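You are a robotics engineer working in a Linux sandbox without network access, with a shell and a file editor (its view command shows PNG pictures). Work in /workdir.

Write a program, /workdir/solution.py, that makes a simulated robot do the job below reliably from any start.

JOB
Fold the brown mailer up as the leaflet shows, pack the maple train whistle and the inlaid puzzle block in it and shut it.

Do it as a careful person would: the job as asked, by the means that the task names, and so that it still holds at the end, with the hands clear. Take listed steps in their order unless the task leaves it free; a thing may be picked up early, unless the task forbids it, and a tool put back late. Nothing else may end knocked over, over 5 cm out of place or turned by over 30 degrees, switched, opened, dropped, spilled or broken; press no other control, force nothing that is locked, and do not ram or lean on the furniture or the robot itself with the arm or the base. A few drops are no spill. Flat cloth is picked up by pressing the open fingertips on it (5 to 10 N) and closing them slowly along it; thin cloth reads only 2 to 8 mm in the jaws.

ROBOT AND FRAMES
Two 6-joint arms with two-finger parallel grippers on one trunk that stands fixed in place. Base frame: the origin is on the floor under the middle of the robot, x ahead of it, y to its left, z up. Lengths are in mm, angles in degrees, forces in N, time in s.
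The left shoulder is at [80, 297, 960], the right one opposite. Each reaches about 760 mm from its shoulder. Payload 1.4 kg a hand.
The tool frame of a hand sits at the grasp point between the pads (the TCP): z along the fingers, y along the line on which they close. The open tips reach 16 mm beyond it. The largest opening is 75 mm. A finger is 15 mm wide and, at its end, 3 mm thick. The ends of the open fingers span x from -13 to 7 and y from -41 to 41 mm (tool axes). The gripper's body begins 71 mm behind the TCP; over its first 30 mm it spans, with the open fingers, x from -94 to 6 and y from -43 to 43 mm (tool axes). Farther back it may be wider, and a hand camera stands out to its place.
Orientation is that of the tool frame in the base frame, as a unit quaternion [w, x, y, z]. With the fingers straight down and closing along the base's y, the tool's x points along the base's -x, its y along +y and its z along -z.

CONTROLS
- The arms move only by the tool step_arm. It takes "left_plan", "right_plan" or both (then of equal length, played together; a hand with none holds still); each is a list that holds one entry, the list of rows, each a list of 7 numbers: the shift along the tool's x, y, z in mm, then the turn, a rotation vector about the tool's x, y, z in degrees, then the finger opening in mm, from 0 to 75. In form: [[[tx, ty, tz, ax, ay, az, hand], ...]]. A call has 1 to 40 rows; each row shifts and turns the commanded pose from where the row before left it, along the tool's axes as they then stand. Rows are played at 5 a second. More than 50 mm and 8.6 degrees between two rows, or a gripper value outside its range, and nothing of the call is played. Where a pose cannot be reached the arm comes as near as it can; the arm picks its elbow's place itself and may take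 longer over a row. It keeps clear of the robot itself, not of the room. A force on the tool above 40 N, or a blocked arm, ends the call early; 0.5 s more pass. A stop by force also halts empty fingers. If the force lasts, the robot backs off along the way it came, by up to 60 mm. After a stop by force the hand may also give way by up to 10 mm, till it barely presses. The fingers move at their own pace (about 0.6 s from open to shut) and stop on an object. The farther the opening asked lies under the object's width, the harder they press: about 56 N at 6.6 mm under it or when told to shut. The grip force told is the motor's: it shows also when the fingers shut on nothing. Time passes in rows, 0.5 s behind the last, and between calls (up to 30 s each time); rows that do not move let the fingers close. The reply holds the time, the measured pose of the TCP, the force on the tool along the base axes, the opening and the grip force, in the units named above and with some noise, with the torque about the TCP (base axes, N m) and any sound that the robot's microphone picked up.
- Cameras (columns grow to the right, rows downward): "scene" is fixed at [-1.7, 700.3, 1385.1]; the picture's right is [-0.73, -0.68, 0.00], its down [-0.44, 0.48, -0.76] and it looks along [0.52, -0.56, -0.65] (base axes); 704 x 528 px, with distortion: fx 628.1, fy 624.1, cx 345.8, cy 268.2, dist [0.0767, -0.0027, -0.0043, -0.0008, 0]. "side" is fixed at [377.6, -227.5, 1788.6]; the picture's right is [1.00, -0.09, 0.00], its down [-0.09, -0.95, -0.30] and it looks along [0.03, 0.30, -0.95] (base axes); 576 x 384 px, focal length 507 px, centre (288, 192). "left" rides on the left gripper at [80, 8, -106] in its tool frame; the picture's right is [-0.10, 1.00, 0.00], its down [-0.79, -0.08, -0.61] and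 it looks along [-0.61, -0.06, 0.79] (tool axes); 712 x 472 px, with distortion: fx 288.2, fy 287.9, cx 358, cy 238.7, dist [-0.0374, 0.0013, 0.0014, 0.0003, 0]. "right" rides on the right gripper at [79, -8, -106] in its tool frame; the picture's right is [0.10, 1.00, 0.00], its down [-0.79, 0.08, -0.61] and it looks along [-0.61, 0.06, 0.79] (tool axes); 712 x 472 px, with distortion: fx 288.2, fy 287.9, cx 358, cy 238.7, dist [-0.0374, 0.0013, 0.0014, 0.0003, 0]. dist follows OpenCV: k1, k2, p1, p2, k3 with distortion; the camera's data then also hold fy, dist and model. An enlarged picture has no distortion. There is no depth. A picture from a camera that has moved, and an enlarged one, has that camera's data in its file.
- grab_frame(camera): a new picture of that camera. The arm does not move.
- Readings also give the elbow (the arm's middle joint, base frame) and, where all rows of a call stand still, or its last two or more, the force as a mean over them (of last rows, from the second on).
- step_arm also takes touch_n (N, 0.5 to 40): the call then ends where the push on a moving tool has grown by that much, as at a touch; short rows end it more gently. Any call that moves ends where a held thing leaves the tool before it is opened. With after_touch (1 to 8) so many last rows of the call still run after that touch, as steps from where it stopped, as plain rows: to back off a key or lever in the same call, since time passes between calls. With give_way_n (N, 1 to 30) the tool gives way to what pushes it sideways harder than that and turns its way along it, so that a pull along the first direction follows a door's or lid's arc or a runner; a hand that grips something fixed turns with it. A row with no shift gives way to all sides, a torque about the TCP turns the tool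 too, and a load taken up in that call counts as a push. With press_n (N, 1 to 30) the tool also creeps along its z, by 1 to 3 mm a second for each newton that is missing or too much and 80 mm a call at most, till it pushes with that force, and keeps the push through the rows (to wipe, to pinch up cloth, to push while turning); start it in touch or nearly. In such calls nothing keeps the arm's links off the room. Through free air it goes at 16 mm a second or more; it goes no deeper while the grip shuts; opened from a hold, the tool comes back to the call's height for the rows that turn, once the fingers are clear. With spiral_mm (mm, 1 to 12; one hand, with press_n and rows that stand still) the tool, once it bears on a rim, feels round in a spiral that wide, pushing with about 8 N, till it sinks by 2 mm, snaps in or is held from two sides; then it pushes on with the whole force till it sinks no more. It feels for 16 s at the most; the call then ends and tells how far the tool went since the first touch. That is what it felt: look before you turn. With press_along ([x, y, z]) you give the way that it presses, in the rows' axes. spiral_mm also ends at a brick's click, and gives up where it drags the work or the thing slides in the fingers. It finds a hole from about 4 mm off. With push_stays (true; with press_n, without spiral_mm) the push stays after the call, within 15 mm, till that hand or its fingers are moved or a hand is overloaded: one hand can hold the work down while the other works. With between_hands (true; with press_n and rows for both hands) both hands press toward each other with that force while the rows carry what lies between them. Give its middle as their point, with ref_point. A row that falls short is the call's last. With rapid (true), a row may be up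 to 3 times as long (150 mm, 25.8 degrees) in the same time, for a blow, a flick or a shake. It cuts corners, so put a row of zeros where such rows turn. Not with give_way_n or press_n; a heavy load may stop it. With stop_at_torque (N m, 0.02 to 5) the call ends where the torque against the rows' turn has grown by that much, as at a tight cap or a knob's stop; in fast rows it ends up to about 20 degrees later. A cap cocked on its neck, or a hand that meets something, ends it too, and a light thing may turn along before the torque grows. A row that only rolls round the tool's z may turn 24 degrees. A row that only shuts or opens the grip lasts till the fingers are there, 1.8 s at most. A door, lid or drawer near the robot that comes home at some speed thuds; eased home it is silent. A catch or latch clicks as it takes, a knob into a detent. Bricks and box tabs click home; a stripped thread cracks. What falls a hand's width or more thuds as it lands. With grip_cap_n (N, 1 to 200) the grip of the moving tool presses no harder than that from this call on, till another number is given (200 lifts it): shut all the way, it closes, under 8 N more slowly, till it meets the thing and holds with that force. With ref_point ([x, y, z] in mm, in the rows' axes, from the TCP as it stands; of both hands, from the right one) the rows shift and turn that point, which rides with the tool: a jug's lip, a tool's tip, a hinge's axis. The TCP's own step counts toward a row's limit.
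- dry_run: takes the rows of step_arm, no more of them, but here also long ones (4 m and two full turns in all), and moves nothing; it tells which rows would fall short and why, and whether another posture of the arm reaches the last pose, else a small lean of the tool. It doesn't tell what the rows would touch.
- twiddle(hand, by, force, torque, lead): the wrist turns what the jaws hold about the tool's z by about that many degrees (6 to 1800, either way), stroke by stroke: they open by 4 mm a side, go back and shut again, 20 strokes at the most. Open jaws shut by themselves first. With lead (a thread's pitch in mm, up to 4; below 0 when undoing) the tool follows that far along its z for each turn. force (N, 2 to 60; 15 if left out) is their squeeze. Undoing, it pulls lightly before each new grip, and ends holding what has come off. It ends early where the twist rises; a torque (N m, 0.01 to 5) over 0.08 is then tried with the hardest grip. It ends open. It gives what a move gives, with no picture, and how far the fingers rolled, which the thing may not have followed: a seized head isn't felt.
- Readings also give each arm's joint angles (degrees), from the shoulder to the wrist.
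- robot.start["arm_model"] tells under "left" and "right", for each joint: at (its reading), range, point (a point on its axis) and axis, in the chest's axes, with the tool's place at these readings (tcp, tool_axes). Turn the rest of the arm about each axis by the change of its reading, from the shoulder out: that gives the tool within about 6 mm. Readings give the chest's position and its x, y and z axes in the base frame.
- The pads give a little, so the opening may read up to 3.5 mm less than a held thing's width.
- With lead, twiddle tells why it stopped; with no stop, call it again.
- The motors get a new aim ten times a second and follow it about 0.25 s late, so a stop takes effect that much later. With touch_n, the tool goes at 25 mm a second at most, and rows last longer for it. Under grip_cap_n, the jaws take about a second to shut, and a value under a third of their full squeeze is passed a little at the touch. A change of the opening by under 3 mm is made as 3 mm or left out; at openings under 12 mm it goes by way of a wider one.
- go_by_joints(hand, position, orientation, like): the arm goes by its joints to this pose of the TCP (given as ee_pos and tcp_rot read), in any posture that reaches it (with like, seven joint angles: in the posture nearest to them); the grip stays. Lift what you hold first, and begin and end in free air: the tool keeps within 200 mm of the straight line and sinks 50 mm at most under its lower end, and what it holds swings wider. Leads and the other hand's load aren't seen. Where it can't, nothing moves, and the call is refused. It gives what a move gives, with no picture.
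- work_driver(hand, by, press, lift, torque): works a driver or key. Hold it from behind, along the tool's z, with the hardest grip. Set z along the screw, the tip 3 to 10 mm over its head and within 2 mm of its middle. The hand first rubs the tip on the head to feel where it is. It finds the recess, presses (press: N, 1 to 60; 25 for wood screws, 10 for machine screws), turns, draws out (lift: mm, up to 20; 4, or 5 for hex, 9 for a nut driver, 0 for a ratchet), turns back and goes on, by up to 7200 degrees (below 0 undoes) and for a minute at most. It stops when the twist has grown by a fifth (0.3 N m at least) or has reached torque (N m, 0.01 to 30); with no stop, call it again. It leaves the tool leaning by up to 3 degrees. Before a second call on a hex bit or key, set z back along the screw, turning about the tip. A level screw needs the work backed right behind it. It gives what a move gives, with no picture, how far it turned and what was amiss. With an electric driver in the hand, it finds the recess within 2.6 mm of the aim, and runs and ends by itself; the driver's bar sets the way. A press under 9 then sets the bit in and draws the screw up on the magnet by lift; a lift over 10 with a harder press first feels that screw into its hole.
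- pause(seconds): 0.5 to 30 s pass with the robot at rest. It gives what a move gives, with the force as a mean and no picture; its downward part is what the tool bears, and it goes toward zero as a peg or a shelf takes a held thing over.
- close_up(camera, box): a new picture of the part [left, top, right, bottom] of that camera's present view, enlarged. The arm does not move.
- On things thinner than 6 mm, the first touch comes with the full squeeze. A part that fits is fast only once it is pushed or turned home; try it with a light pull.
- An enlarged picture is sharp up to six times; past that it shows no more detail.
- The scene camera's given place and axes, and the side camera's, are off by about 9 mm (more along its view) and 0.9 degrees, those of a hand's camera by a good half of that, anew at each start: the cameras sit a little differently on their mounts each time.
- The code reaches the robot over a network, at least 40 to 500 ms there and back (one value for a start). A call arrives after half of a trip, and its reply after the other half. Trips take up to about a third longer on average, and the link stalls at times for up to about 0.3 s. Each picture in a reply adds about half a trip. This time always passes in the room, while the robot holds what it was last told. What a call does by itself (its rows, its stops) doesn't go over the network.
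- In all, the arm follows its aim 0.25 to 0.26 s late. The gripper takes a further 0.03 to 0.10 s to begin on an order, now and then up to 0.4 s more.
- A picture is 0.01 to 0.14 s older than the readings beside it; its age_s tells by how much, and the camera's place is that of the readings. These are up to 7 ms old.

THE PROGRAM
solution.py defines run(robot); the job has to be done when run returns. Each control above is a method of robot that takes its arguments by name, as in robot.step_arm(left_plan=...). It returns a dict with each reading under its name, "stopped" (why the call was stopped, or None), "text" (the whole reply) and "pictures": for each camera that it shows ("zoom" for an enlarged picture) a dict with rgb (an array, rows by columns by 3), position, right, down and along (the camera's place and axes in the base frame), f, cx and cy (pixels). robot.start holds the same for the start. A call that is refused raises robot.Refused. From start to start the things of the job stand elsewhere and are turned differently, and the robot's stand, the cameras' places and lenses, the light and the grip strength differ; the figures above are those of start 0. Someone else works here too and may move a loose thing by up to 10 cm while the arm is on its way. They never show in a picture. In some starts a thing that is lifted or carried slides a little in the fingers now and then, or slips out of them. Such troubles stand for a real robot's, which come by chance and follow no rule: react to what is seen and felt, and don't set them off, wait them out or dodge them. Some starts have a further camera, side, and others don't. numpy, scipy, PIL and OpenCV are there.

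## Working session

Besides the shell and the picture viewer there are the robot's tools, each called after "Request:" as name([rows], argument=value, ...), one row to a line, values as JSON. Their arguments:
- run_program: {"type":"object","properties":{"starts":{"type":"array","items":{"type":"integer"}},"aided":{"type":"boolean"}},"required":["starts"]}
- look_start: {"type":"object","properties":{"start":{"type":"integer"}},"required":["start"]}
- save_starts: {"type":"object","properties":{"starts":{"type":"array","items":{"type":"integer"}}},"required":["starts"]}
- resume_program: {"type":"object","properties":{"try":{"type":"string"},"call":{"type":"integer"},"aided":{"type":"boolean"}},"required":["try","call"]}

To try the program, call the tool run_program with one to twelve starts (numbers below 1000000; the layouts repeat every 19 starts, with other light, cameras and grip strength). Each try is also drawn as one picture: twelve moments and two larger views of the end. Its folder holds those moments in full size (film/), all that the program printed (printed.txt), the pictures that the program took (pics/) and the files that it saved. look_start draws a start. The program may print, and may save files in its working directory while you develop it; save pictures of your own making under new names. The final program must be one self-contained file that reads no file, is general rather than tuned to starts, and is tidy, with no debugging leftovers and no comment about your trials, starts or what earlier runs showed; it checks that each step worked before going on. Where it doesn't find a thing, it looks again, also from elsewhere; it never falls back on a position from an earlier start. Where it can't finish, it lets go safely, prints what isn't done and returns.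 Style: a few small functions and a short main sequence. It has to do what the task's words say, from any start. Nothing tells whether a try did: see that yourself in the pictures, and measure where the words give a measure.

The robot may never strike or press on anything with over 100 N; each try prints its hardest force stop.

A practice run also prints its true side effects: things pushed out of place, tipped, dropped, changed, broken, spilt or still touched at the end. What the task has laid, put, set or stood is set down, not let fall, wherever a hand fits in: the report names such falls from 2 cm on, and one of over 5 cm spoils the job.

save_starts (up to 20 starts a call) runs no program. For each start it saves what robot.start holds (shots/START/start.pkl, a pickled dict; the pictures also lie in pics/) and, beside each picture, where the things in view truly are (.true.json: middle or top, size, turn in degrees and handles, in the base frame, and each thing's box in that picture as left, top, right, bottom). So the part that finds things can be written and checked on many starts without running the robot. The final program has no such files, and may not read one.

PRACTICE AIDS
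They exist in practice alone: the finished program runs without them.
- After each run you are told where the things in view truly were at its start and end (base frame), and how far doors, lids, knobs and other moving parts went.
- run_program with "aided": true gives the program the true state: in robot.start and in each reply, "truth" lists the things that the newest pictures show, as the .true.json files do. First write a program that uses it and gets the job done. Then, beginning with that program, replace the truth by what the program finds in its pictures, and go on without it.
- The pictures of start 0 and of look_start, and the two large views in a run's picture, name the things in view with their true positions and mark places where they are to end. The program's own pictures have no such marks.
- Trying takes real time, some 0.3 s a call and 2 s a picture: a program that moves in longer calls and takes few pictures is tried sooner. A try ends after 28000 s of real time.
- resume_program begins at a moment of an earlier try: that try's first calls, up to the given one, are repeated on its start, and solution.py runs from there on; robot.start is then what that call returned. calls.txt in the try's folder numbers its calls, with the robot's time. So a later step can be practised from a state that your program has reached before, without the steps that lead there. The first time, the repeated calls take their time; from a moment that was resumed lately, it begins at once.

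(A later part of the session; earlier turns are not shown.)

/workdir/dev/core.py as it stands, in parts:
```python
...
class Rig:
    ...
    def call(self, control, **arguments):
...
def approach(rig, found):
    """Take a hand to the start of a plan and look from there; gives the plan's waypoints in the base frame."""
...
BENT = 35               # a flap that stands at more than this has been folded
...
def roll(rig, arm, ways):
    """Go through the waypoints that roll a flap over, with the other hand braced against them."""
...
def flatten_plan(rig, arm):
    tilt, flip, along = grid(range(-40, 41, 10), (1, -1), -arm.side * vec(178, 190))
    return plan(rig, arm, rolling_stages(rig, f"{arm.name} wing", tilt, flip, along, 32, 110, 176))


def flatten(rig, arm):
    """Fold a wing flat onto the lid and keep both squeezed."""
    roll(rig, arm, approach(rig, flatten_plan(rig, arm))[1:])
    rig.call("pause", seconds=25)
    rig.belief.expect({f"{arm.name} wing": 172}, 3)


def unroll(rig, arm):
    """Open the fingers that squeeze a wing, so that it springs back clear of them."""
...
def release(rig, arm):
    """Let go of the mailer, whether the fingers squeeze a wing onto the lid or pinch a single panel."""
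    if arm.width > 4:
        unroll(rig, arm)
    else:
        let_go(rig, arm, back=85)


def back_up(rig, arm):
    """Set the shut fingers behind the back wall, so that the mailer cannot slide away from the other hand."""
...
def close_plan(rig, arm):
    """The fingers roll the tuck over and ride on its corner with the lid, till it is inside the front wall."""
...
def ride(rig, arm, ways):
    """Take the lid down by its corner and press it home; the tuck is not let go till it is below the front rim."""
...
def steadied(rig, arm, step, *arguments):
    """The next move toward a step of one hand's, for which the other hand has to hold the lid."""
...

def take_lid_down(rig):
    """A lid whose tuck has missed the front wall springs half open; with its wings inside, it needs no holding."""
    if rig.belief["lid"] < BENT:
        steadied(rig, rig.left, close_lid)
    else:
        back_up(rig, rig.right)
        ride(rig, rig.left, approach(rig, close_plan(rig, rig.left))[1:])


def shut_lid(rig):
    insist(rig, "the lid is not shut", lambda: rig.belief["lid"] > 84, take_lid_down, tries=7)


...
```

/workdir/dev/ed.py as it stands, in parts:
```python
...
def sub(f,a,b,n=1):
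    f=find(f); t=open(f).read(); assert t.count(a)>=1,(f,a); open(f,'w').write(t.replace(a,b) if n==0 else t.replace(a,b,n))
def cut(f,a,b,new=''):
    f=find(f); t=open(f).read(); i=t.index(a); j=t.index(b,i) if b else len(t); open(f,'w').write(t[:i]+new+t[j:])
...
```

View /workdir/runs/087_start5707/film.png

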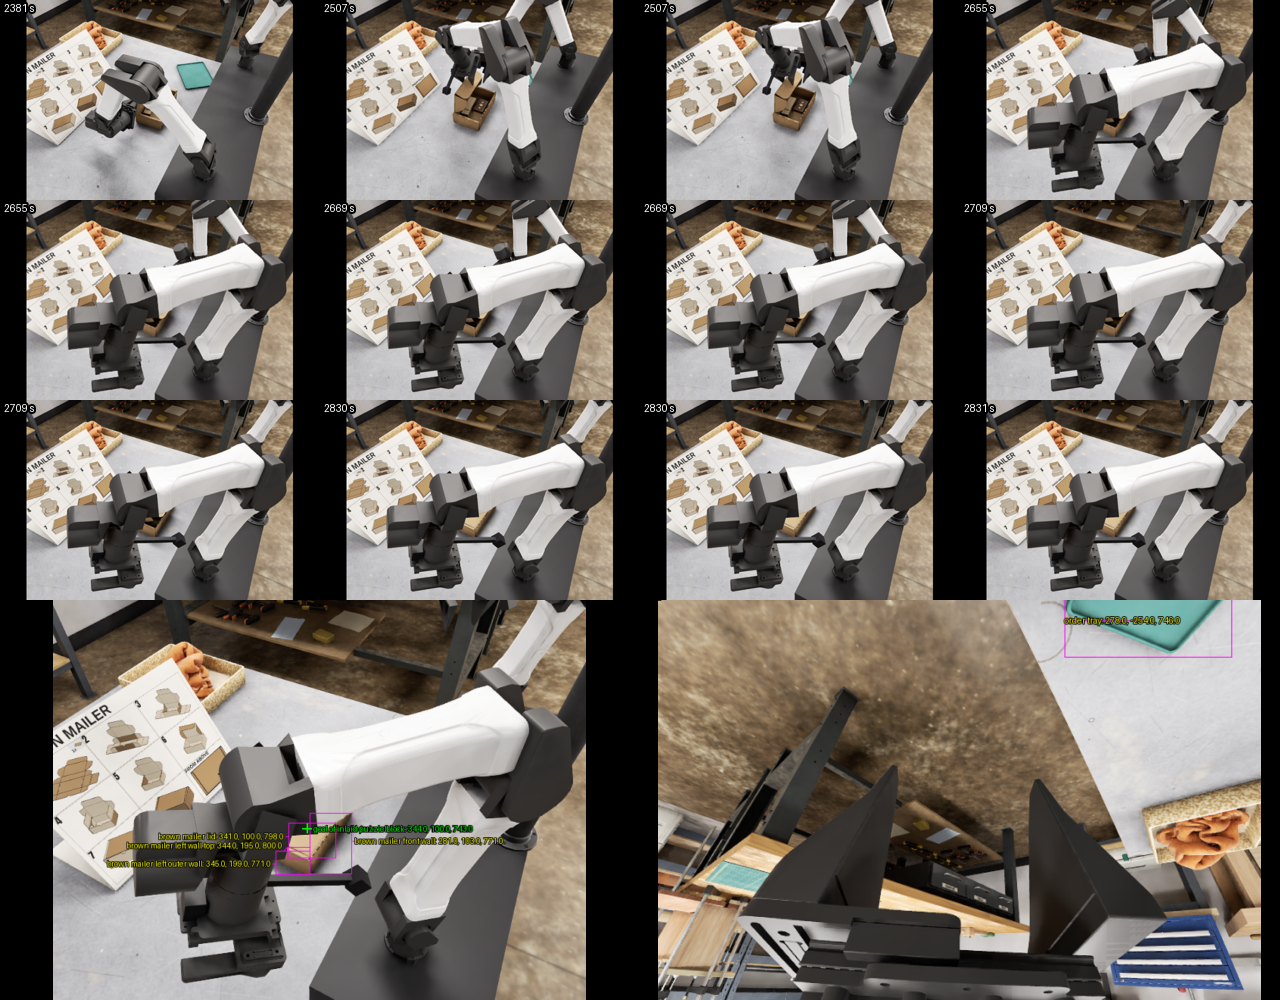

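```bash
cd /workdir; sed -n 1,389p src/d_vision.py
```

```text
# ---------------------------------------------------------------- pictures

class Picture:
    """A camera's picture, with the arm's readings if the camera rides on a hand."""

    def __init__(self, camera, data, arm=None):
        self.camera, self.data, self.side = camera, data, arm and arm.side
        self.nominal = pose(data["position"], axes_from(vec(*data["along"]), vec(*data["right"])))
        if arm:
            self.joints, self.mount = arm.joints, inverse(arm.reading) @ self.nominal
        rgb = blurred(data["rgb"], 0.6)
        red, green, blue = rgb.transpose(2, 0, 1)
        self.size, self.bright, self.tan = vec(*red.shape[::-1]), rgb.max(2), red - blue + 0.15 * green
        dark = np.uint8((self.bright < 68) & (red - blue < 0.25 * red + 6))
        self.blocked = cv2.dilate(cv2.morphologyEx(dark, cv2.MORPH_OPEN, np.ones((7, 7))), np.ones((7, 7)))
        red, green, blue = np.log(blurred(rgb, 0.8) + 4).transpose(2, 0, 1)
        warmth, tint = red - blue, green - (red + blue) / 2
        grey = (abs(warmth + 0.05) < 0.2) & (abs(tint) < 0.05) & (self.bright > 110)
        self.warmth, self.tint = (each - np.median(np.r_[each[grey], 0]) for each in (warmth, tint))
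        self.brown = np.clip(self.warmth / 0.16 - 0.6, 0, 1) * (self.tint > -0.03) * (self.tint < 0.2)

    @cached_property
    def lines(self):
        """For each of eight directions, how clearly an edge runs square to it near each pixel."""
        down, right = np.gradient(blurred(np.log(np.maximum(self.tan, 0) + 25), 0.9))
        across = [abs(cos * right + sin * down) for cos, sin in zip(*np.float32(cos_sin(np.arange(8) * 22.5)))]
        clear = [np.clip((across[k] - 1.5 * across[k - 4]) * 30 - 0.2, 0, 1) for k in range(8)]
        return np.array([blurred(cv2.dilate(each, np.ones((3, 3))), 1.3) for each in clear])

    def place(self, errors):
        held = true_pose(self.side, self.joints, errors) @ self.mount if self.side else self.nominal
        return held @ from_twist(errors[..., -12:-6]) @ from_twist(errors[..., -6:])

    def pixels(self, local):
        """Pixels of points given in the camera's frame."""
        depth = np.maximum(local[..., 2], 1e-3)
        x, y = local[..., 0] / depth, local[..., 1] / depth
        k1, k2, p1, p2, k3 = self.data.get("dist", [0] * 5)
        r2 = np.minimum(x * x + y * y, 4)
        gain = 1 + r2 * (k1 + r2 * (k2 + r2 * k3))
        x, y = x * gain + 2 * p1 * x * y + p2 * (r2 + 2 * x * x), y * gain + p1 * (r2 + 2 * y * y) + 2 * p2 * x * y
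        return np.stack([self.data["cx"] + self.data["f"] * x,
                         self.data["cy"] + self.data.get("fy", self.data["f"]) * y], -1)

    def block(self, centres, radii):
        """Leave out what lies behind some balls, given in the camera's frame."""
        for centre, radius, pixel in zip(centres, radii, self.pixels(centres)):
            if centre[2] > 2 * radius and (abs(centre[:2]) < 1.5 * centre[2]).all():
                cv2.circle(self.blocked, np.int32(pixel), int(self.data["f"] * radius / centre[2]), 1, -1)

    def at(self, image, pixels, *layer):
        columns, rows = np.moveaxis(np.clip(pixels + 0.5, 0, self.size - 1).astype(int), -1, 0)
        return image[(*layer, rows, columns)]

    def covers(self, pixels):
        return (abs(pixels - self.size / 2) < self.size / 2 - 3).all(-1)

    def shows(self, pixels):
        return self.covers(pixels) & (self.at(self.blocked, pixels) == 0)


def blurred(image, sigma):
    return cv2.GaussianBlur(np.float32(image), (0, 0), sigma)


@dataclass
class Outline:
    """Points on the borders of a thing's faces, as a camera would see them."""
    index: np.ndarray
    points: np.ndarray         # in the camera's frame
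    pixels: np.ndarray
    normals: np.ndarray
    weights: np.ndarray        # zero where a point is hidden
    free: np.ndarray           # nothing of the thing itself lies behind the point

    def seen(self):
        return Outline(*(values[self.weights > 0] for values in vars(self).values()))


def project(picture, index, points, outward, along, seen, free):
    pixels = picture.pixels(points)
    tangents = picture.pixels(points + along) - pixels
    normals = unit(tangents[..., ::-1] * (1, -1) + 1e-9)
    normals *= np.sign(dot(picture.pixels(points + outward) - pixels, normals))[..., None]
    weights = seen * (points[..., 2] > 30) * np.minimum(np.linalg.norm(tangents, axis=-1) * 1.5, 1)
    return Outline(index, points, pixels, normals, weights, free)


def mailer_outline(picture, camera, place, angles, without=(), every=1):
    """The mailer's outline in a picture; with a stack of places or of angles, a stack of outlines."""
    poses = np.stack(np.broadcast_arrays(*panel_poses(inverse(camera) @ place, angles).values()), -3)
    normals, origins = poses[..., :3, 2], poses[..., :3, 3]
    depths = dot(normals, origins) + BOARD / 2
    counted = ~hanging_on(without)
    index = np.flatnonzero(counted[SAMPLE_PANEL])[::every]
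    panel, inner_face = poses[..., SAMPLE_PANEL[index], :3, :], depths[..., SAMPLE_PANEL[index]] < 0
    x, y, z, origin = np.moveaxis(panel, -1, 0)
    middle = x * SAMPLE_POINT[index, :1] + y * SAMPLE_POINT[index, 1:2] + z * BOARD / 2 + origin
    outward = x * SAMPLE_NORMAL[index, :1] + y * SAMPLE_NORMAL[index, 1:2]
    points = middle + z * BOARD * (inner_face[..., None] - 0.5)
    folds, crease = np.stack(np.broadcast_arrays(180, *map(angles.get, FOLDED_BY.values())), -1), SAMPLE_CREASE[index]
    seen = (abs(dot(z, unit(points))) > 0.12) & (folds[..., crease] > 40) & ((crease == 0) | ~inner_face)
    edge, spots = vec(PLATFORM_FRONT + 4, 0, PLATFORM_TOP) - camera[:3, 3], points @ camera[:3, :3].T
    seen &= (edge[0] * spots[..., 2] > edge[2] * spots[..., 0]) | (spots[..., 2] > edge[2])
    rays, corners = np.float32(points + outward), dot(poses[..., CORNER_PANEL, :3, :], CORNER_POINT[:, None])
    sides = np.cross(corners, corners[..., NEXT_CORNER, :]) * np.sign(depths[..., CORNER_PANEL, None])
    hit = np.logical_and.reduceat(rays @ np.float32(sides).swapaxes(-1, -2) > 0, FIRST_CORNER, -1) & counted
    hit &= SAMPLE_PANEL[index, None] != np.arange(len(PANELS))
    nearer = abs(rays @ normals.swapaxes(-1, -2)) > abs(depths[..., None, :])
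    return project(picture, index, points, outward, np.cross(z, outward), seen & ~(hit & nearer).any(-1), ~hit.any(-1))


def evidence(picture, outline):
    """How much the picture speaks for each point of the mailer's outline (below zero: against it)."""
    pixels, normals, free = outline.pixels, outline.normals, outline.free
    direction = np.round(np.arctan2(normals[..., 1], normals[..., 0]) * 8 / np.pi).astype(int) % 8
    inside, outside, deep, far = (picture.at(picture.brown, pixels + step * normals) for step in (-2.5, 4, -7, 9))
    colours = np.where(free, inside - 0.3 - 0.7 * outside + 0.4 * (deep - far - 1), inside + 0.5 * outside - 1.5)
    return outline.weights * picture.shows(pixels) * (picture.at(picture.lines, pixels, direction) - 0.35 + colours)


def edge_offsets(picture, outline, reaches):
    """For each outline point, how far along its normal the face ends, and whether it clearly does."""
    steps = np.arange(-reaches.max(initial=0) - 3, reaches.max(initial=0) + 3.1, 0.5)
    line = outline.pixels[:, None] + steps[:, None] * outline.normals[:, None]
    profile = map_coordinates(picture.tan, [line[..., 1], line[..., 0]], order=1, mode="nearest")
    drop = -2 * gaussian_filter1d(profile, 1.5, axis=1, order=1)
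    drop = np.where(outline.free[:, None], drop, abs(drop)) * picture.shows(line) * (abs(steps) <= reaches[:, None])
    best = np.clip((drop * np.exp(-0.5 * (steps / reaches[:, None]) ** 2)).argmax(1), 1, len(steps) - 2)
    before, peak, after = (drop[np.arange(len(best)), best + k] for k in (-1, 0, 1))
    offsets = steps[best] + 0.25 * np.clip((before - after) / (before - 2 * peak + after - 1e-9), -1, 1)
    return offsets, peak > 3


# ---------------------------------------------------------------- what is known from the pictures

EDGE_NOISE = 1.8                                 # pixels; generous, since neighbouring points err alike
SHAKE = vec(0.8, 0.8, 0.8, 0.15, 0.15, 0.15)     # what the model leaves unexplained in one picture
ARM_DOUBT = np.r_[0.5, 0.8, 0.8, 3, 1.3, 2.5, 15, 8, 5, 3.5, 3.5, 5, 0.4, 0.4, 0.4, SHAKE]
ARM_DRIFT = np.r_[0.05, 0.1, 0.1, 0.2, 0.2, 0.2, np.zeros(15)]       # from one posture to the next
SCENE_DOUBT = np.r_[6, 6, 12, 0.6, 0.6, 0.6, SHAKE]


class Belief:
    """A Gaussian estimate of the arms' and cameras' errors, the mailer's place and its crease angles."""

    def __init__(self):
        doubts = {"left": ARM_DOUBT, "right": ARM_DOUBT, "scene": SCENE_DOUBT, "place": vec(15, 15, 2),
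                  **{name: vec(0.05) for name in HINGES}}
        ends = np.cumsum([len(doubt) for doubt in doubts.values()])
        self.slots = {name: np.arange(end - len(doubts[name]), end) for name, end in zip(doubts, ends)}
        self.mean, self.free = np.zeros(ends[-1]), []      # the creases that may have moved between two looks
        self.covariance = np.diag(np.concatenate(list(doubts.values())) ** 2)

    def __getitem__(self, name):
        values = self.mean[self.slots[name]]
        return values if len(values) > 1 else values[0]

    def __setitem__(self, name, value):
        self.mean[self.slots[name]] = value

    def doubt(self, name):
        return np.sqrt(np.diag(self.covariance)[self.slots[name]]).max()

    def reset(self, name, value, doubt):
        slots = self.slots[name][-np.size(value):]
        self.mean[slots] = value
        self.covariance[slots, :] = self.covariance[:, slots] = 0
        self.covariance[slots, slots] = np.square(doubt)

    def loosen(self, name, doubt):
        self.covariance[self.slots[name], self.slots[name]] += np.square(doubt)

    def slacken(self, place, creases):
        self.loosen("place", place)
        for hinge in self.free:
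            self.loosen(hinge, creases)

    def fix(self, angles):
        """Take note that some creases can move no more."""
        for hinge, angle in angles.items():
            self.reset(hinge, angle, 0.05)
        self.free = [hinge for hinge in self.free if hinge not in angles]

    def adopt(self, other):
        self.mean, self.covariance = other.mean, other.covariance

    def expect(self, angles=(), doubt=15):
        """Take note of what a motion should have done; it may also have shifted the mailer."""
        self.loosen("place", (4, 4, 2))
        for name, angle in dict(angles).items():
            self.reset(name, angle, doubt)

    @contextmanager
    def supposing(self, changes):
        known = self.mean.copy()
        for name, value in changes.items():
            self[name] = value
        yield
        self.mean = known

    @property
    def place(self):
        return on_table(self["place"])

    @property
    def angles(self):
        return {name: self[name] for name in HINGES}

    def camera(self, picture):
        return picture.place(self[picture.camera])

    def outline(self, picture, angles=(), **options):
        return mailer_outline(picture, self.camera(picture), self.place, {**self.angles, **dict(angles)}, **options)

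    def slopes(self, picture, outline):
        """How far each outline point moves along its normal for a unit change of each unknown."""
        back, errors, local = inverse(self.camera(picture)), self[picture.camera], outline.points
        by_local = np.stack([dot(picture.pixels(local + 0.01 * axis) - outline.pixels, outline.normals) / 0.01
                             for axis in (X, Y, Z)], 1)

        def by_turning(frame, axis, centre):
            return np.radians(dot(np.cross(frame[:3, :3] @ axis, local - apply(frame, centre)), by_local))

        slopes = np.zeros((len(local), len(self.mean)))
        twists = to_twist(back @ picture.place(errors + 0.01 * np.eye(len(errors)))) / 0.01
        slopes[:, self.slots[picture.camera]] = -np.hstack([by_local, np.radians(np.cross(local, by_local))]) @ twists.T
        frames = panel_poses(back @ self.place, self.angles)
        slopes[:, self.slots["place"]] = np.c_[by_local @ back[:3, :2], by_turning(frames["floor"], Z, 0 * Z)]
        for name, hinge in FOLDED_BY.items():
            moved, panel = carried_by(name)[SAMPLE_PANEL[outline.index]], PANELS[name]
            slopes[:, self.slots[hinge][0]] += moved * by_turning(frames[name], panel.axis, panel.hinge)
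        return slopes

    def refine(self, pictures, prior, slack):
        """From a guess that is within some mm, fit the outline to the pictures' edges."""
        information = np.linalg.inv(prior.covariance)
        for share in (1, 0.6, 0.35, 0.2, 0.1, 0.05):
            parts = []
            for picture in pictures:
                outline = self.outline(picture).seen()
                reaches = np.minimum(2.5 + share * slack * picture.data["f"] / outline.points[:, 2], 40)
                offsets, clear = edge_offsets(picture, outline, reaches)
                trust = clear * outline.weights * (0.3 + 0.7 * outline.free)
                parts.append((self.slopes(picture, outline), reaches, offsets, trust))
            slopes, reaches, offsets, trust = map(np.concatenate, zip(*parts))
            change = np.zeros_like(self.mean)
            for narrowing in (2, 3, 4, 6):
                scales = np.maximum(0.6, reaches / narrowing)
                weights = trust / (1 + ((offsets - slopes @ change) / scales) ** 2) ** 2 / EDGE_NOISE ** 2
                total = information + slopes.T @ (slopes * weights[:, None])
                change = np.linalg.solve(total, slopes.T @ (weights * offsets) + information @ (prior.mean - self.mean))
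            self.mean += change
            for hinge in HINGES:
                self[hinge] = np.clip(self[hinge], *CREASE_RANGE[hinge.split()[-1]])
        self.covariance = np.linalg.inv(total)

    def seek(self, pictures, reach, swing, step, without=()):
        """Try places all round the present one, and take the one that the pictures speak for most."""
        shifts = np.column_stack(grid(*[np.arange(-reach, reach + 1, step)] * 2, [0]))
        turns = np.arange(-swing, swing + 0.1, step / 3)
        scores = np.zeros((len(turns), len(shifts)))
        for picture in pictures:
            camera = self.camera(picture)
            for score, place in zip(scores, on_table(self["place"] + np.outer(turns, Z))):
                outline = mailer_outline(picture, camera, place, self.angles, without, every=step).seen()
                moved = picture.pixels(np.float32(outline.points + (shifts @ camera[:3, :3])[:, None]))
                score += evidence(picture, replace(outline, pixels=moved)).sum(-1) * step
        scores -= np.hypot(np.linalg.norm(shifts, axis=1), 3 * turns[:, None]) * 0.2
        best_turn, best_shift = np.unravel_index(scores.argmax(), scores.shape)
        self["place"] += shifts[best_shift] + turns[best_turn] * Z

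    def merit(self, pictures, angles=(), without=()):
        """The evidence for the whole outline, in which each patch of a picture counts only once."""
        total = 0
        for picture in pictures:
            outline = self.outline(picture, angles, without=without, every=2)
            patches = np.atleast_2d(np.clip(outline.pixels // 10, 0, 79).astype(int) @ (1, 80))
            patches += 6400 * np.arange(len(patches))[:, None]
            crowd = np.bincount(patches.ravel(), outline.weights.ravel())[patches]
            total += (evidence(picture, outline) / np.maximum(crowd, 1)).sum(-1)
        return total

    def scan(self, pictures, hinge, prior, span, step, without=()):
        """Try the angles of a crease, where an unexpected one has to be clearly better; gives the best one's score."""
        angles = np.unique(np.clip(self[hinge] + np.arange(-span, span + 1, step), *CREASE_RANGE[hinge.split()[-1]]))
        scores = self.merit(pictures, {hinge: angles}, without) - prior.surprise(hinge, angles)
        self[hinge] = angles[scores.argmax()]
        return scores.max()

    def scan_pair(self, pictures, hinge, next_hinge, prior, without):
        """Try two creases together, since a panel between two others shows little of itself."""
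        def score(angle):
            self[hinge] = angle
            return self.scan(pictures, next_hinge, prior, 180, 6, without) - prior.surprise(hinge, angle)

        score(max(np.arange(*CREASE_RANGE[hinge.split()[-1]], 4), key=score))

    def surprise(self, hinge, angle):
        return 1.5 * np.log1p(((angle - self[hinge]) / max(self.doubt(hinge), 3)) ** 2)

    def support(self, pictures, panels=np.ones(len(PANELS), bool)):
        """The evidence for some panels' outline, and how much of that outline is in view."""
        outlines = [self.outline(picture) for picture in pictures]
        return sum(np.array([evidence(picture, outline), outline.weights * picture.shows(outline.pixels)])
                   for picture, outline in zip(pictures, outlines)) @ panels[SAMPLE_PANEL]

    def attempt(self, pictures, reach, swing, step):
        """A new estimate: the place first, then the creases from the floor outward, then all together."""
        guess = deepcopy(self)
        loose = [hinge for hinge in HINGES if self.doubt(hinge) > 1]
        doubtful = [hinge for hinge in loose if self.doubt(hinge) > 6]
        guess.seek(pictures, reach, swing, step, doubtful)
        for again in (False, True):
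            prior = deepcopy(self)
            for count, hinge in enumerate(loose, 1):
                later = [other for other in loose[count:] if other in doubtful and not again]
                next_hinge = hinge.replace("outer", "inner").replace("lid", "tuck")
                if hinge in doubtful and next_hinge in later:
                    later.remove(next_hinge)
                    guess.scan_pair(pictures, hinge, next_hinge, self, later)
                guess.scan(pictures, hinge, self, 180 if hinge in doubtful else 16, 2, later)
            for name in ("place", *loose):
                prior.loosen(name, np.maximum(abs(guess[name] - self[name]) - 2 * self.doubt(name), 0))
            guess.refine(pictures, prior, 8)
            found, seen = guess.support(pictures, np.transpose([hanging_on([hinge]) for hinge in HINGES]))
            doubtful = loose = [hinge for hinge, poor in zip(HINGES, found < 0.3 * seen - 2)
                                if hinge in doubtful or poor and hinge in loose]
        return guess, *guess.support(pictures)


# ---------------------------------------------------------------- the tray and the things to pack

LYING = 11.0                   # the height of a thing's middle above the table


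@dataclass
class Thing:
    """A rectangular thing that lies flat."""
    name: str
    size: np.ndarray
    rim: float                 # how far above its middle its outline shows
    shade: Callable            # gives for a picture a layer that is higher on the thing than round it
    enough: float              # the share of its outline that has to show
    spot: float = 0            # where it is to go, along the mailer's x
    pose: np.ndarray = None

    def distance(self, points):
        if self.pose is None:
            return points[..., 2] - TABLE
        return np.linalg.norm(np.maximum(abs(apply(inverse(self.pose), points)) - self.size / 2, 0), axis=-1)

    def locate(self, picture, camera, near, reach):
        """Look for the outline round a point of the table; takes note of its place if enough of it shows."""
        shade, place, swing = self.shade(picture), vec(*near[:2], 0), 90
        sides = [(out, along * share) for out, along in ((X, Y), (-X, Y), (Y, X), (-Y, X))
                 for share in np.linspace(-0.38, 0.38, int(2 + 6 * along @ self.size / self.size[0]))]
        outward, along = np.transpose(sides, (1, 0, 2))
        border = (outward / 2 + along) * self.size + (LYING + self.rim) * Z
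        for step in (self.size[0] / 25 + 1.5, 2, 0.7):
            shifts = np.arange(-reach, reach + 0.1, step)
            places = place + np.column_stack(grid(shifts, shifts, np.arange(-swing, swing, 120 * step / self.size[0])))
            frames = np.float32(inverse(camera) @ on_table(places))
            inner, outer = (picture.pixels(apply(frames, border + way * max(step, 2.5) * outward)) for way in (-1, 1))
            inside = picture.at(shade, inner)
            contrast = np.tanh(np.minimum(inside, np.quantile(inside, 0.35, 1)[:, None]) - picture.at(shade, outer))
            scores = (contrast * picture.covers(inner)).mean(1)
            place, reach, swing = places[scores.argmax()], 2 * step, 240 * step / self.size[0]
        self.score = scores.max()
        if scores.max() > self.enough:
            self.pose = on_table(place) @ pose(LYING * Z)
        return scores.max() > self.enough


def teal(picture):
    return 3 * np.clip(picture.tint - picture.warmth, 0, 1)


def pale(picture):
    return 3 * np.log(picture.bright + 20) + np.minimum(picture.warmth, 0.2)


def ruddy(picture):
    return 5 * np.clip(np.minimum(picture.warmth, 0.35) - 5 * picture.tint, 0, 0.5)


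def make_things():
    return (Thing("tray", vec(200, 160, 22), -3, teal, 0.4), Thing("whistle", vec(110, 32, 17), 8.5, pale, 0.6, 31),
            Thing("puzzle block", vec(75, 48, 17), 0, ruddy, 0.55, -17))
```

```bash
cd /workdir/dev; python3 - <<'EOF'
from ed import *
sub('j','''    if arm.width > 4:
        unroll(rig, arm)''','''    if rig.belief[f"{arm.name} wing"] > 150:
        unroll(rig, arm)''')
sub('j','''    roll(rig, arm, approach(rig, flatten_plan(rig, arm))[1:])
    rig.call("pause", seconds=25)''','''    roll(rig, arm, approach(rig, flatten_plan(rig, arm))[1:])
    if not arm.holds:
        unroll(rig, arm)
        raise Astray
    rig.call("pause", seconds=25)''')
cut('j','def take_lid_down','def shut_lid','''def take_lid_down(rig):
    """A lid whose tuck has missed the front wall springs half open; with its wings inside, it needs no holding."""
    if rig.belief["lid"] > BENT and not (rig.left.holds or rig.right.holds):
        back_up(rig, rig.right)
        ride(rig, rig.left, approach(rig, close_plan(rig, rig.left))[1:])
    else:
        steadied(rig, rig.left, close_lid if rig.belief["left wing"] > 85 else flatten)


''')
sub('j','take_lid_down, tries=7','take_lid_down, tries=8')
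EOF
python3 build.py final; python3 lint.py; awk 'length>120' ../solution.py | wc -l; cp ../solution.py submitted_088.py; sed -n 1,200p ../src/a_geometry.py; cat ../src/b_arm.py
```

```text
2066 lines 2027 final
unused local seek score
unused local seek score
undefined set()
0
"""Fold a roll-end mailer (FEFCO 0427), pack a whistle and a puzzle block in it and shut it.

Lengths are in mm, angles in degrees, forces in N; a pose is a 4 x 4 matrix. The mailer's own frame
lies on the table under the middle of its floor, x toward the lid and y to the left.
"""
import re
from collections.abc import Callable
from contextlib import contextmanager, suppress
from copy import deepcopy
from dataclasses import dataclass, replace
from functools import cache, cached_property

import cv2
import numpy as np
from scipy.ndimage import gaussian_filter1d, map_coordinates
from scipy.spatial.distance import cdist
from scipy.spatial.transform import Rotation

X, Y, Z = np.eye(3)
TABLE = 740.0


class Unfinished(Exception):
    """A step that could not be made to work."""


class Astray(Unfinished):
    """Things are not as a motion was planned for; it is broken off, to be planned anew."""

    def __str__(self):
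        return "things are not where they were seen"


# ---------------------------------------------------------------- geometry

def vec(*values):
    return np.array(values, float)


def unit(v):
    return v / np.linalg.norm(v, axis=-1, keepdims=True)


def dot(a, b):
    return (a * b).sum(-1)


def turn(axis, angle):
    return Rotation.from_rotvec(np.multiply.outer(angle, axis), degrees=True).as_matrix()


def pose(position=(0, 0, 0), rotation=np.eye(3)):
    matrix = np.zeros(np.broadcast_shapes(np.shape(position)[:-1], rotation.shape[:-2]) + (4, 4))
    matrix[..., :3, :3], matrix[..., :3, 3], matrix[..., 3, 3] = rotation, position, 1
    return matrix


def inverse(matrix):
    return pose(-matrix[:3, :3].T @ matrix[:3, 3], matrix[:3, :3].T)


def apply(matrix, points):
    shift = matrix[..., :3, 3] if np.ndim(points) == 1 else matrix[..., None, :3, 3]
    return np.asarray(points, float) @ matrix[..., :3, :3].swapaxes(-1, -2) + shift


def on_table(place):
    """The pose for a place on the table: x, y and heading."""
    return pose(np.multiply(place, (1, 1, 0)) + TABLE * Z, turn(Z, np.asarray(place)[..., 2]))


def from_twist(twist):
    return pose(twist[..., :3], turn(twist[..., 3:], 1))


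def to_twist(matrix):
    return np.concatenate([matrix[..., :3, 3], Rotation.from_matrix(matrix[..., :3, :3]).as_rotvec(degrees=True)], -1)


def axes_from(z, x):
    y = unit(np.cross(z, x))
    return np.stack([np.cross(y, unit(z)), y, unit(z)], -1)


def aim(heading, pitch, roll=0):
    """Tool axes with the fingers toward a heading, pitched below level; unrolled, they close sideways."""
    return turn(Z, heading) @ turn(Y, pitch - 90) @ np.diag([-1.0, 1, -1]) @ turn(Z, roll)


def cos_sin(angle):
    return np.cos(np.radians(angle)), np.sin(np.radians(angle))


def between(a, b, angle):
    """The direction at an angle from one direction toward another, square to it."""
    cos, sin = cos_sin(np.expand_dims(angle, -1))
    return cos * a + sin * b


def grid(*ranges):
    """All combinations of some values, as one flat array for each range."""
    return [values.ravel() for values in np.meshgrid(*ranges, indexing="ij")]


def eased(count):
    """Shares of a way up to its end, in steps that are short at both ends."""
    return (1 - np.cos(np.linspace(0, np.pi, count + 1)[1:])) / 2


def wrapped(angle, period=360):
    return (angle + period / 2) % period - period / 2
# ---------------------------------------------------------------- arm kinematics

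LEFT, RIGHT = 1, -1
HAND = {LEFT: "left", RIGHT: "right"}
UPPER_ARM, FOREARM, ELBOW_BEND, WRIST_LINK = 264.0, 252.2, 13.77, 74.0
WRIST = vec(-44, 0, -166.3)                      # the wrist's centre in the tool frame
JOINT_LOW, JOINT_HIGH = vec(-147, -87, 30, -87, 3, -117), vec(172, 117, 174, 87, 177, 117)
STIFFNESS = vec(80, 80, 80, 12, 12, 12)          # N m / rad
FRICTION_LAG = vec(0.17, 0.58, 0.2, 0.15, 0.3, 0.3)
DROOP = vec(0, -0.6, 0, 0, 0, 0)                 # what the commands must make up for the arm's weight
SAG = vec(0, 0.14, 0, 0.3, 0.7, 0.5) / 100       # hidden bend for each mm of the gripper's lever
FINGERTIP = vec(5, 0, 15.5)
PLATFORM_FRONT, PLATFORM_TOP = 162.0, 872.0     # the plate that the arms stand on


def shoulder(side):
    return vec(60, 300 * side, 960)


def linkage(side, joints):
    """A point on each joint's axis, these axes, and the tool's pose, for one set of angles or many."""
    swing, upper, elbow, pitch, yaw, roll = np.moveaxis(joints, -1, 0)
    forward, hand = between(X, Y, -side * swing), upper + elbow + pitch
    across = np.cross(Z, forward)
    root = shoulder(side) + 20 * forward
    middle = root + UPPER_ARM * between(Z, forward, upper)
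    bend = middle + FOREARM * between(Z, forward, upper + elbow - ELBOW_BEND)
    wrist = bend + WRIST_LINK * between(Z, forward, hand)
    fingers = between(between(Z, forward, hand), across, side * (yaw - 90))
    tool = axes_from(fingers, between(Z, forward, hand + 90)) @ turn(Z, -side * roll)
    points = np.broadcast_arrays(shoulder(side), root, middle, bend, wrist, wrist)
    upright = between(Z, forward, hand - 90)
    axes = np.broadcast_arrays(-side * Z, across, across, across, side * upright, -side * fingers)
    return np.stack(points, -2), np.stack(axes, -2), pose(wrist - tool @ WRIST, tool)


def solve_joints(side, tool):
    """Joint angles for a tool pose; out of reach, the elbow's angle comes out below its limit."""
    wrist = apply(tool, WRIST) - shoulder(side)
    heading = np.degrees(np.arctan2(wrist[..., 1], wrist[..., 0]))
    forward, thumb, fingers = between(X, Y, heading), tool[..., :3, 0], tool[..., :3, 2]
    hand = (np.degrees(np.arctan2(dot(fingers, forward), fingers[..., 2])) + 45) % 360 - 45
    rise, run = cos_sin(hand)
    out, up = dot(wrist, forward) - 20 - WRIST_LINK * run, wrist[..., 2] - WRIST_LINK * rise
    stretch = (out ** 2 + up ** 2 - UPPER_ARM ** 2 - FOREARM ** 2) / (2 * UPPER_ARM * FOREARM)
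    elbow = np.arccos(np.clip(stretch, -1, 1))
    upper = np.degrees(np.arctan2(out, up) - np.arctan2(FOREARM * np.sin(elbow), UPPER_ARM + FOREARM * np.cos(elbow)))
    elbow = np.degrees(elbow) + ELBOW_BEND
    yaw = np.degrees(np.arcsin(np.clip(dot(fingers, np.cross(Z, forward)), -1, 1)))
    unrolled = between(Z, forward, hand + 90)
    roll = np.degrees(np.arctan2(dot(np.cross(unrolled, thumb), fingers), dot(unrolled, thumb)))
    return np.stack([-side * heading, upper, elbow, hand - upper - elbow, 90 + side * yaw, -side * roll], -1)


def joint_torques(side, joints, force, point):
    """Torques (N mm) with which the joints exert a force at a point given in the tool frame."""
    points, axes, tool = linkage(side, joints)
    return np.cross(axes, apply(tool, point)[..., None, :] - points) @ force


def sag(side, joints):
    return SAG * joint_torques(side, joints, -Z, (-40, 0, -100))


def true_pose(side, joints, errors):
    """Where the tool is at these readings; errors are six joint offsets and a shift."""
    return pose(errors[..., 6:9]) @ linkage(side, joints + errors[..., :6] + sag(side, joints))[2]


def readings_for(side, tool, errors):
    joints = solve_joints(side, pose(-errors[6:9]) @ tool) - errors[:6]
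    return joints - sag(side, joints)
```

Request:
run_program(starts=[7607,7618,7617,7610,7615,7602,7604,7606,7609,7612,7613,7614])

```text
start 7607: the program ran to its end; ended at 2261 s after 709 calls; force stops 0; side effects: none; picture: runs/088_start7607/film.png
truly, at the start (base frame, mm): brown mailer middle [264.0, 111.0, 741.0], turned -87.0 degrees; maple train whistle middle [251.0, -220.0, 752.0], turned -139.0 degrees; brown mailer inside top [268.0, 112.0, 743.0], turned -87.0 degrees; inlaid puzzle block middle [305.0, -288.0, 752.0], turned -146.0 degrees; brown mailer right outer wall middle [269.0, -16.0, 741.0], turned to -0.0 degrees (shut 90.0, open 0.0); brown mailer front wall middle [175.0, 107.0, 741.0], turned to 0.0 degrees (shut 90.0, open 0.0); brown mailer back wall middle [352.0, 115.0, 741.0], turned to -0.0 degrees (shut 90.0, open 0.0); brown mailer right front ear middle [182.0, -13.0, 741.0], turned to -0.0 degrees (shut 90.0, open 0.0); brown mailer right wall top middle [271.0, -49.0, 741.0], turned to 0.0 degrees (shut 90.0, open 0.0); brown mailer right back ear middle [356.0, -6.0, 741.0], turned to 0.0 degrees (shut 90.0, open 0.0); brown mailer right inner wall middle [272.0, -81.0, 741.0], turned to 0.0 degrees (shut 90.0, open 0.0); order tray middle [279.0, -255.0, 746.0], turned -142.0 degrees; brown mailer left outer wall middle [258.0, 239.0, 741.0], turned to -0.0 degrees (shut 90.0, open 0.0); brown mailer left front ear middle [171.0, 228.0, 741.0], turned to -0.0 degrees (shut 90.0, open 0.0); brown mailer lid middle [439.0, 119.0, 741.0], turned to -0.0 degrees (shut 90.0, open 0.0); brown mailer left back ear middle [345.0, 236.0, 741.0], turned to 0.0 degrees (shut 90.0, open 0.0)
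truly, at the end (base frame, mm): brown mailer middle [352.0, 73.0, 741.0], turned -92.0 degrees; maple train whistle middle [385.0, 64.0, 751.0], turned -91.0 degrees; brown mailer inside top [356.0, 73.0, 743.0], turned -92.0 degrees; inlaid puzzle block middle [333.0, 44.0, 751.0], turned -92.0 degrees; order tray middle [278.0, -253.0, 746.0], turned -142.0 degrees; brown mailer left wall top middle [355.0, 169.0, 801.0], turned to 88.1 degrees (shut 90.0, open 0.0); brown mailer left front ear middle [322.0, 170.0, 770.0], turned to 89.5 degrees (shut 90.0, open 0.0); brown mailer left outer wall middle [356.0, 172.0, 771.0], turned to 89.5 degrees (shut 90.0, open 0.0); brown mailer left inner wall middle [355.0, 165.0, 772.0], turned to 91.2 degrees (shut 90.0, open 0.0); brown mailer left lid wing middle [355.0, 155.0, 777.0], turned to 103.2 degrees (shut 90.0, open 0.0); brown mailer left back ear middle [388.0, 167.0, 769.0], turned to 89.5 degrees (shut 90.0, open 0.0)
truly, parts that move: brown mailer right outer wall turns from 90 (shut) to 0 (open) degrees: -0 at the start, -0.2 to 90.5 on the way, 89.5 at the end; brown mailer front wall turns from 90 (shut) to 0 (open) degrees: 0 at the start, -0.8 to 137.6 on the way, 89.2 at the end; brown mailer back wall turns from 90 (shut) to 0 (open) degrees: -0 at the start, -0.1 to 148.3 on the way, 91.2 at the end; brown mailer right front ear turns from 90 (shut) to 0 (open) degrees: -0 at the start, -4.2 to 161.9 on the way, 89.5 at the end; brown mailer right wall top turns from 90 (shut) to 0 (open) degrees: 0 at the start, 0 to 93.8 on the way, 91.7 at the end; brown mailer right back ear turns from 90 (shut) to 0 (open) degrees: 0 at the start, -29.1 to 150.7 on the way, 89.5 at the end; brown mailer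 right inner wall turns from 90 (shut) to 0 (open) degrees: 0 at the start, 0 to 109.3 on the way, 87.6 at the end; brown mailer left outer wall turns from 90 (shut) to 0 (open) degrees: -0 at the start, -0 to 90.5 on the way, 89.5 at the end
The mailer is folded, packed and shut.

start 7618: the program ran to its end; ended at 2190 s after 690 calls; force stops 0; side effects: none; picture: runs/088_start7618/film.png
truly, at the start (base frame, mm): brown mailer middle [276.0, 164.0, 741.0], turned -64.0 degrees; maple train whistle middle [346.0, -246.0, 752.0], turned -117.0 degrees; brown mailer inside top [279.0, 166.0, 743.0], turned -64.0 degrees; inlaid puzzle block middle [421.0, -289.0, 752.0], turned -124.0 degrees; brown mailer back wall middle [355.0, 204.0, 741.0], turned to -0.0 degrees (shut 90.0, open 0.0); brown mailer right outer wall middle [332.0, 50.0, 741.0], turned to -0.0 degrees (shut 90.0, open 0.0); brown mailer right back ear middle [407.0, 94.0, 741.0], turned to 0.0 degrees (shut 90.0, open 0.0); brown mailer front wall middle [196.0, 125.0, 741.0], turned to 0.0 degrees (shut 90.0, open 0.0); brown mailer right wall top middle [347.0, 20.0, 741.0], turned to 0.0 degrees (shut 90.0, open 0.0); brown mailer right front ear middle [251.0, 17.0, 741.0], turned to -0.0 degrees (shut 90.0, open 0.0); brown mailer right inner wall middle [361.0, -9.0, 741.0], turned to 0.0 degrees (shut 90.0, open 0.0); brown mailer lid middle [433.0, 242.0, 741.0], turned to -0.0 degrees (shut 90.0, open 0.0); brown mailer left outer wall middle [219.0, 279.0, 741.0], turned to -0.0 degrees (shut 90.0, open 0.0); brown mailer right lid wing middle [482.0, 145.0, 741.0], turned to 0.0 degrees (shut 90.0, open 0.0); brown mailer left back ear middle [300.0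, 312.0, 741.0], turned to 0.0 degrees (shut 90.0, open 0.0); brown mailer left front ear middle [144.0, 234.0, 741.0], turned to -0.0 degrees (shut 90.0, open 0.0)
truly, at the end (base frame, mm): brown mailer middle [357.0, 68.0, 741.0], turned -91.0 degrees; maple train whistle middle [390.0, 63.0, 751.0], turned -90.0 degrees; brown mailer inside top [361.0, 68.0, 743.0], turned -91.0 degrees; inlaid puzzle block middle [338.0, 42.0, 751.0], turned -91.0 degrees; order tray middle [385.0, -268.0, 746.0], turned -120.0 degrees; brown mailer left wall top middle [359.0, 163.0, 800.0], turned to 90.9 degrees (shut 90.0, open 0.0); brown mailer left front ear middle [326.0, 164.0, 770.0], turned to 89.5 degrees (shut 90.0, open 0.0); brown mailer left outer wall middle [359.0, 167.0, 771.0], turned to 89.5 degrees (shut 90.0, open 0.0); brown mailer left inner wall middle [359.0, 160.0, 771.0], turned to 88.4 degrees (shut 90.0, open 0.0); brown mailer left lid wing middle [359.0, 150.0, 777.0], turned to 103.2 degrees (shut 90.0, open 0.0); brown mailer left back ear middle [392.0, 163.0, 769.0], turned to 89.5 degrees (shut 90.0, open 0.0)
truly, parts that move: brown mailer back wall turns from 90 (shut) to 0 (open) degrees: -0 at the start, -0.3 to 147.1 on the way, 91.3 at the end; brown mailer right outer wall turns from 90 (shut) to 0 (open) degrees: -0 at the start, -0 to 90.5 on the way, 89.5 at the end; brown mailer right back ear turns from 90 (shut) to 0 (open) degrees: 0 at the start, -26.7 to 152 on the way, 89.5 at the end; brown mailer front wall turns from 90 (shut) to 0 (open) degrees: 0 at the start, -1.6 to 136.4 on the way, 89.1 at the end; brown mailer right wall top turns from 90 (shut) to 0 (open) degrees: 0 at the start, 0 to 93.4 on the way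, 91.4 at the end; brown mailer right front ear turns from 90 (shut) to 0 (open) degrees: -0 at the start, -2.6 to 162.3 on the way, 89.5 at the end; brown mailer right inner wall turns from 90 (shut) to 0 (open) degrees: 0 at the start, 0 to 110.9 on the way, 87.9 at the end; brown mailer lid turns from 90 (shut) to 0 (open) degrees: -0 at the start, -2 to 91 on the way, 91 at the end
The mailer is folded, packed and shut.

start 7617: the program ran to its end; ended at 2473 s after 770 calls; force stops 0; side effects: none; picture: runs/088_start7617/film.png
truly, at the start (base frame, mm): brown mailer middle [472.0, 242.0, 741.0], turned -129.0 degrees; maple train whistle middle [500.0, -187.0, 752.0], turned -30.0 degrees; brown mailer inside top [475.0, 239.0, 743.0], turned -129.0 degrees; inlaid puzzle block middle [547.0, -114.0, 752.0], turned -37.0 degrees; brown mailer right front ear middle [328.0, 203.0, 741.0], turned to -0.0 degrees (shut 90.0, open 0.0); brown mailer right outer wall middle [392.0, 142.0, 741.0], turned to -0.0 degrees (shut 90.0, open 0.0); brown mailer front wall middle [404.0, 297.0, 741.0], turned to 0.0 degrees (shut 90.0, open 0.0); brown mailer right wall top middle [371.0, 117.0, 741.0], turned to 0.0 degrees (shut 90.0, open 0.0); brown mailer right inner wall middle [351.0, 92.0, 741.0], turned to 0.0 degrees (shut 90.0, open 0.0); brown mailer right back ear middle [464.0, 93.0, 741.0], turned to 0.0 degrees (shut 90.0, open 0.0); brown mailer back wall middle [541.0, 186.0, 741.0], turned to -0.0 degrees (shut 90.0, open 0.0); brown mailer left front ear middle [481.0, 391.0, 741.0], turned to -0.0 degrees (shut 90.0, open 0.0); brown mailer left outer wall middle [553.0, 341.0, 741.0], turned to -0.0 degrees (shut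 90.0, open 0.0); brown mailer right lid wing middle [541.0, 46.0, 741.0], turned to 0.0 degrees (shut 90.0, open 0.0); brown mailer left wall top middle [574.0, 367.0, 741.0], turned to 0.0 degrees (shut 90.0, open 0.0); brown mailer lid middle [609.0, 131.0, 741.0], turned to -0.0 degrees (shut 90.0, open 0.0)
truly, at the end (base frame, mm): brown mailer middle [371.0, 74.0, 741.0], turned -91.0 degrees; maple train whistle middle [404.0, 69.0, 751.0], turned 90.0 degrees; brown mailer inside top [375.0, 74.0, 743.0], turned -91.0 degrees; inlaid puzzle block middle [354.0, 46.0, 751.0], turned 90.0 degrees; brown mailer left wall top middle [372.0, 169.0, 801.0], turned to 88.9 degrees (shut 90.0, open 0.0); brown mailer left front ear middle [338.0, 170.0, 770.0], turned to 89.5 degrees (shut 90.0, open 0.0); brown mailer left outer wall middle [372.0, 173.0, 771.0], turned to 89.5 degrees (shut 90.0, open 0.0); brown mailer left inner wall middle [372.0, 166.0, 772.0], turned to 90.4 degrees (shut 90.0, open 0.0); brown mailer left lid wing middle [372.0, 156.0, 777.0], turned to 103.2 degrees (shut 90.0, open 0.0); brown mailer left back ear middle [404.0, 169.0, 769.0], turned to 89.5 degrees (shut 90.0, open 0.0)
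truly, parts that move: brown mailer right front ear turns from 90 (shut) to 0 (open) degrees: -0 at the start, -3.5 to 161.6 on the way, 89.5 at the end; brown mailer right outer wall turns from 90 (shut) to 0 (open) degrees: -0 at the start, -0.2 to 90.5 on the way, 89.5 at the end; brown mailer front wall turns from 90 (shut) to 0 (open) degrees: 0 at the start, -1.1 to 137.2 on the way, 89.1 at the end; brown mailer right wall top turns from 90 (shut) to 0 (open) degrees: 0 at the start, 0 to 93.9 on the way, 91.9 at the end; brown mailer right inner wall turns from 90 (shut) to 0 (open) degrees: 0 at the start, 0 to 111.4 on the way, 87.4 at the end; brown mailer right back ear turns from 90 (shut) to 0 (open) degrees: 0 at the start, -21.6 to 152.5 on the way, 89.5 at the end; brown mailer back wall turns from 90 (shut) to 0 (open) degrees: -0 at the start, -0.1 to 145.4 on the way, 91.3 at the end; brown mailer left front ear turns from 90 (shut) to 0 (open) degrees: -0 at the start, -34.3 to 156.8 on the way, 89.5 at the end
The mailer is folded, packed and shut.

start 7610: the program ran to its end; ended at 2262 s after 698 calls; force stops 0; side effects: none; picture: runs/088_start7610/film.png
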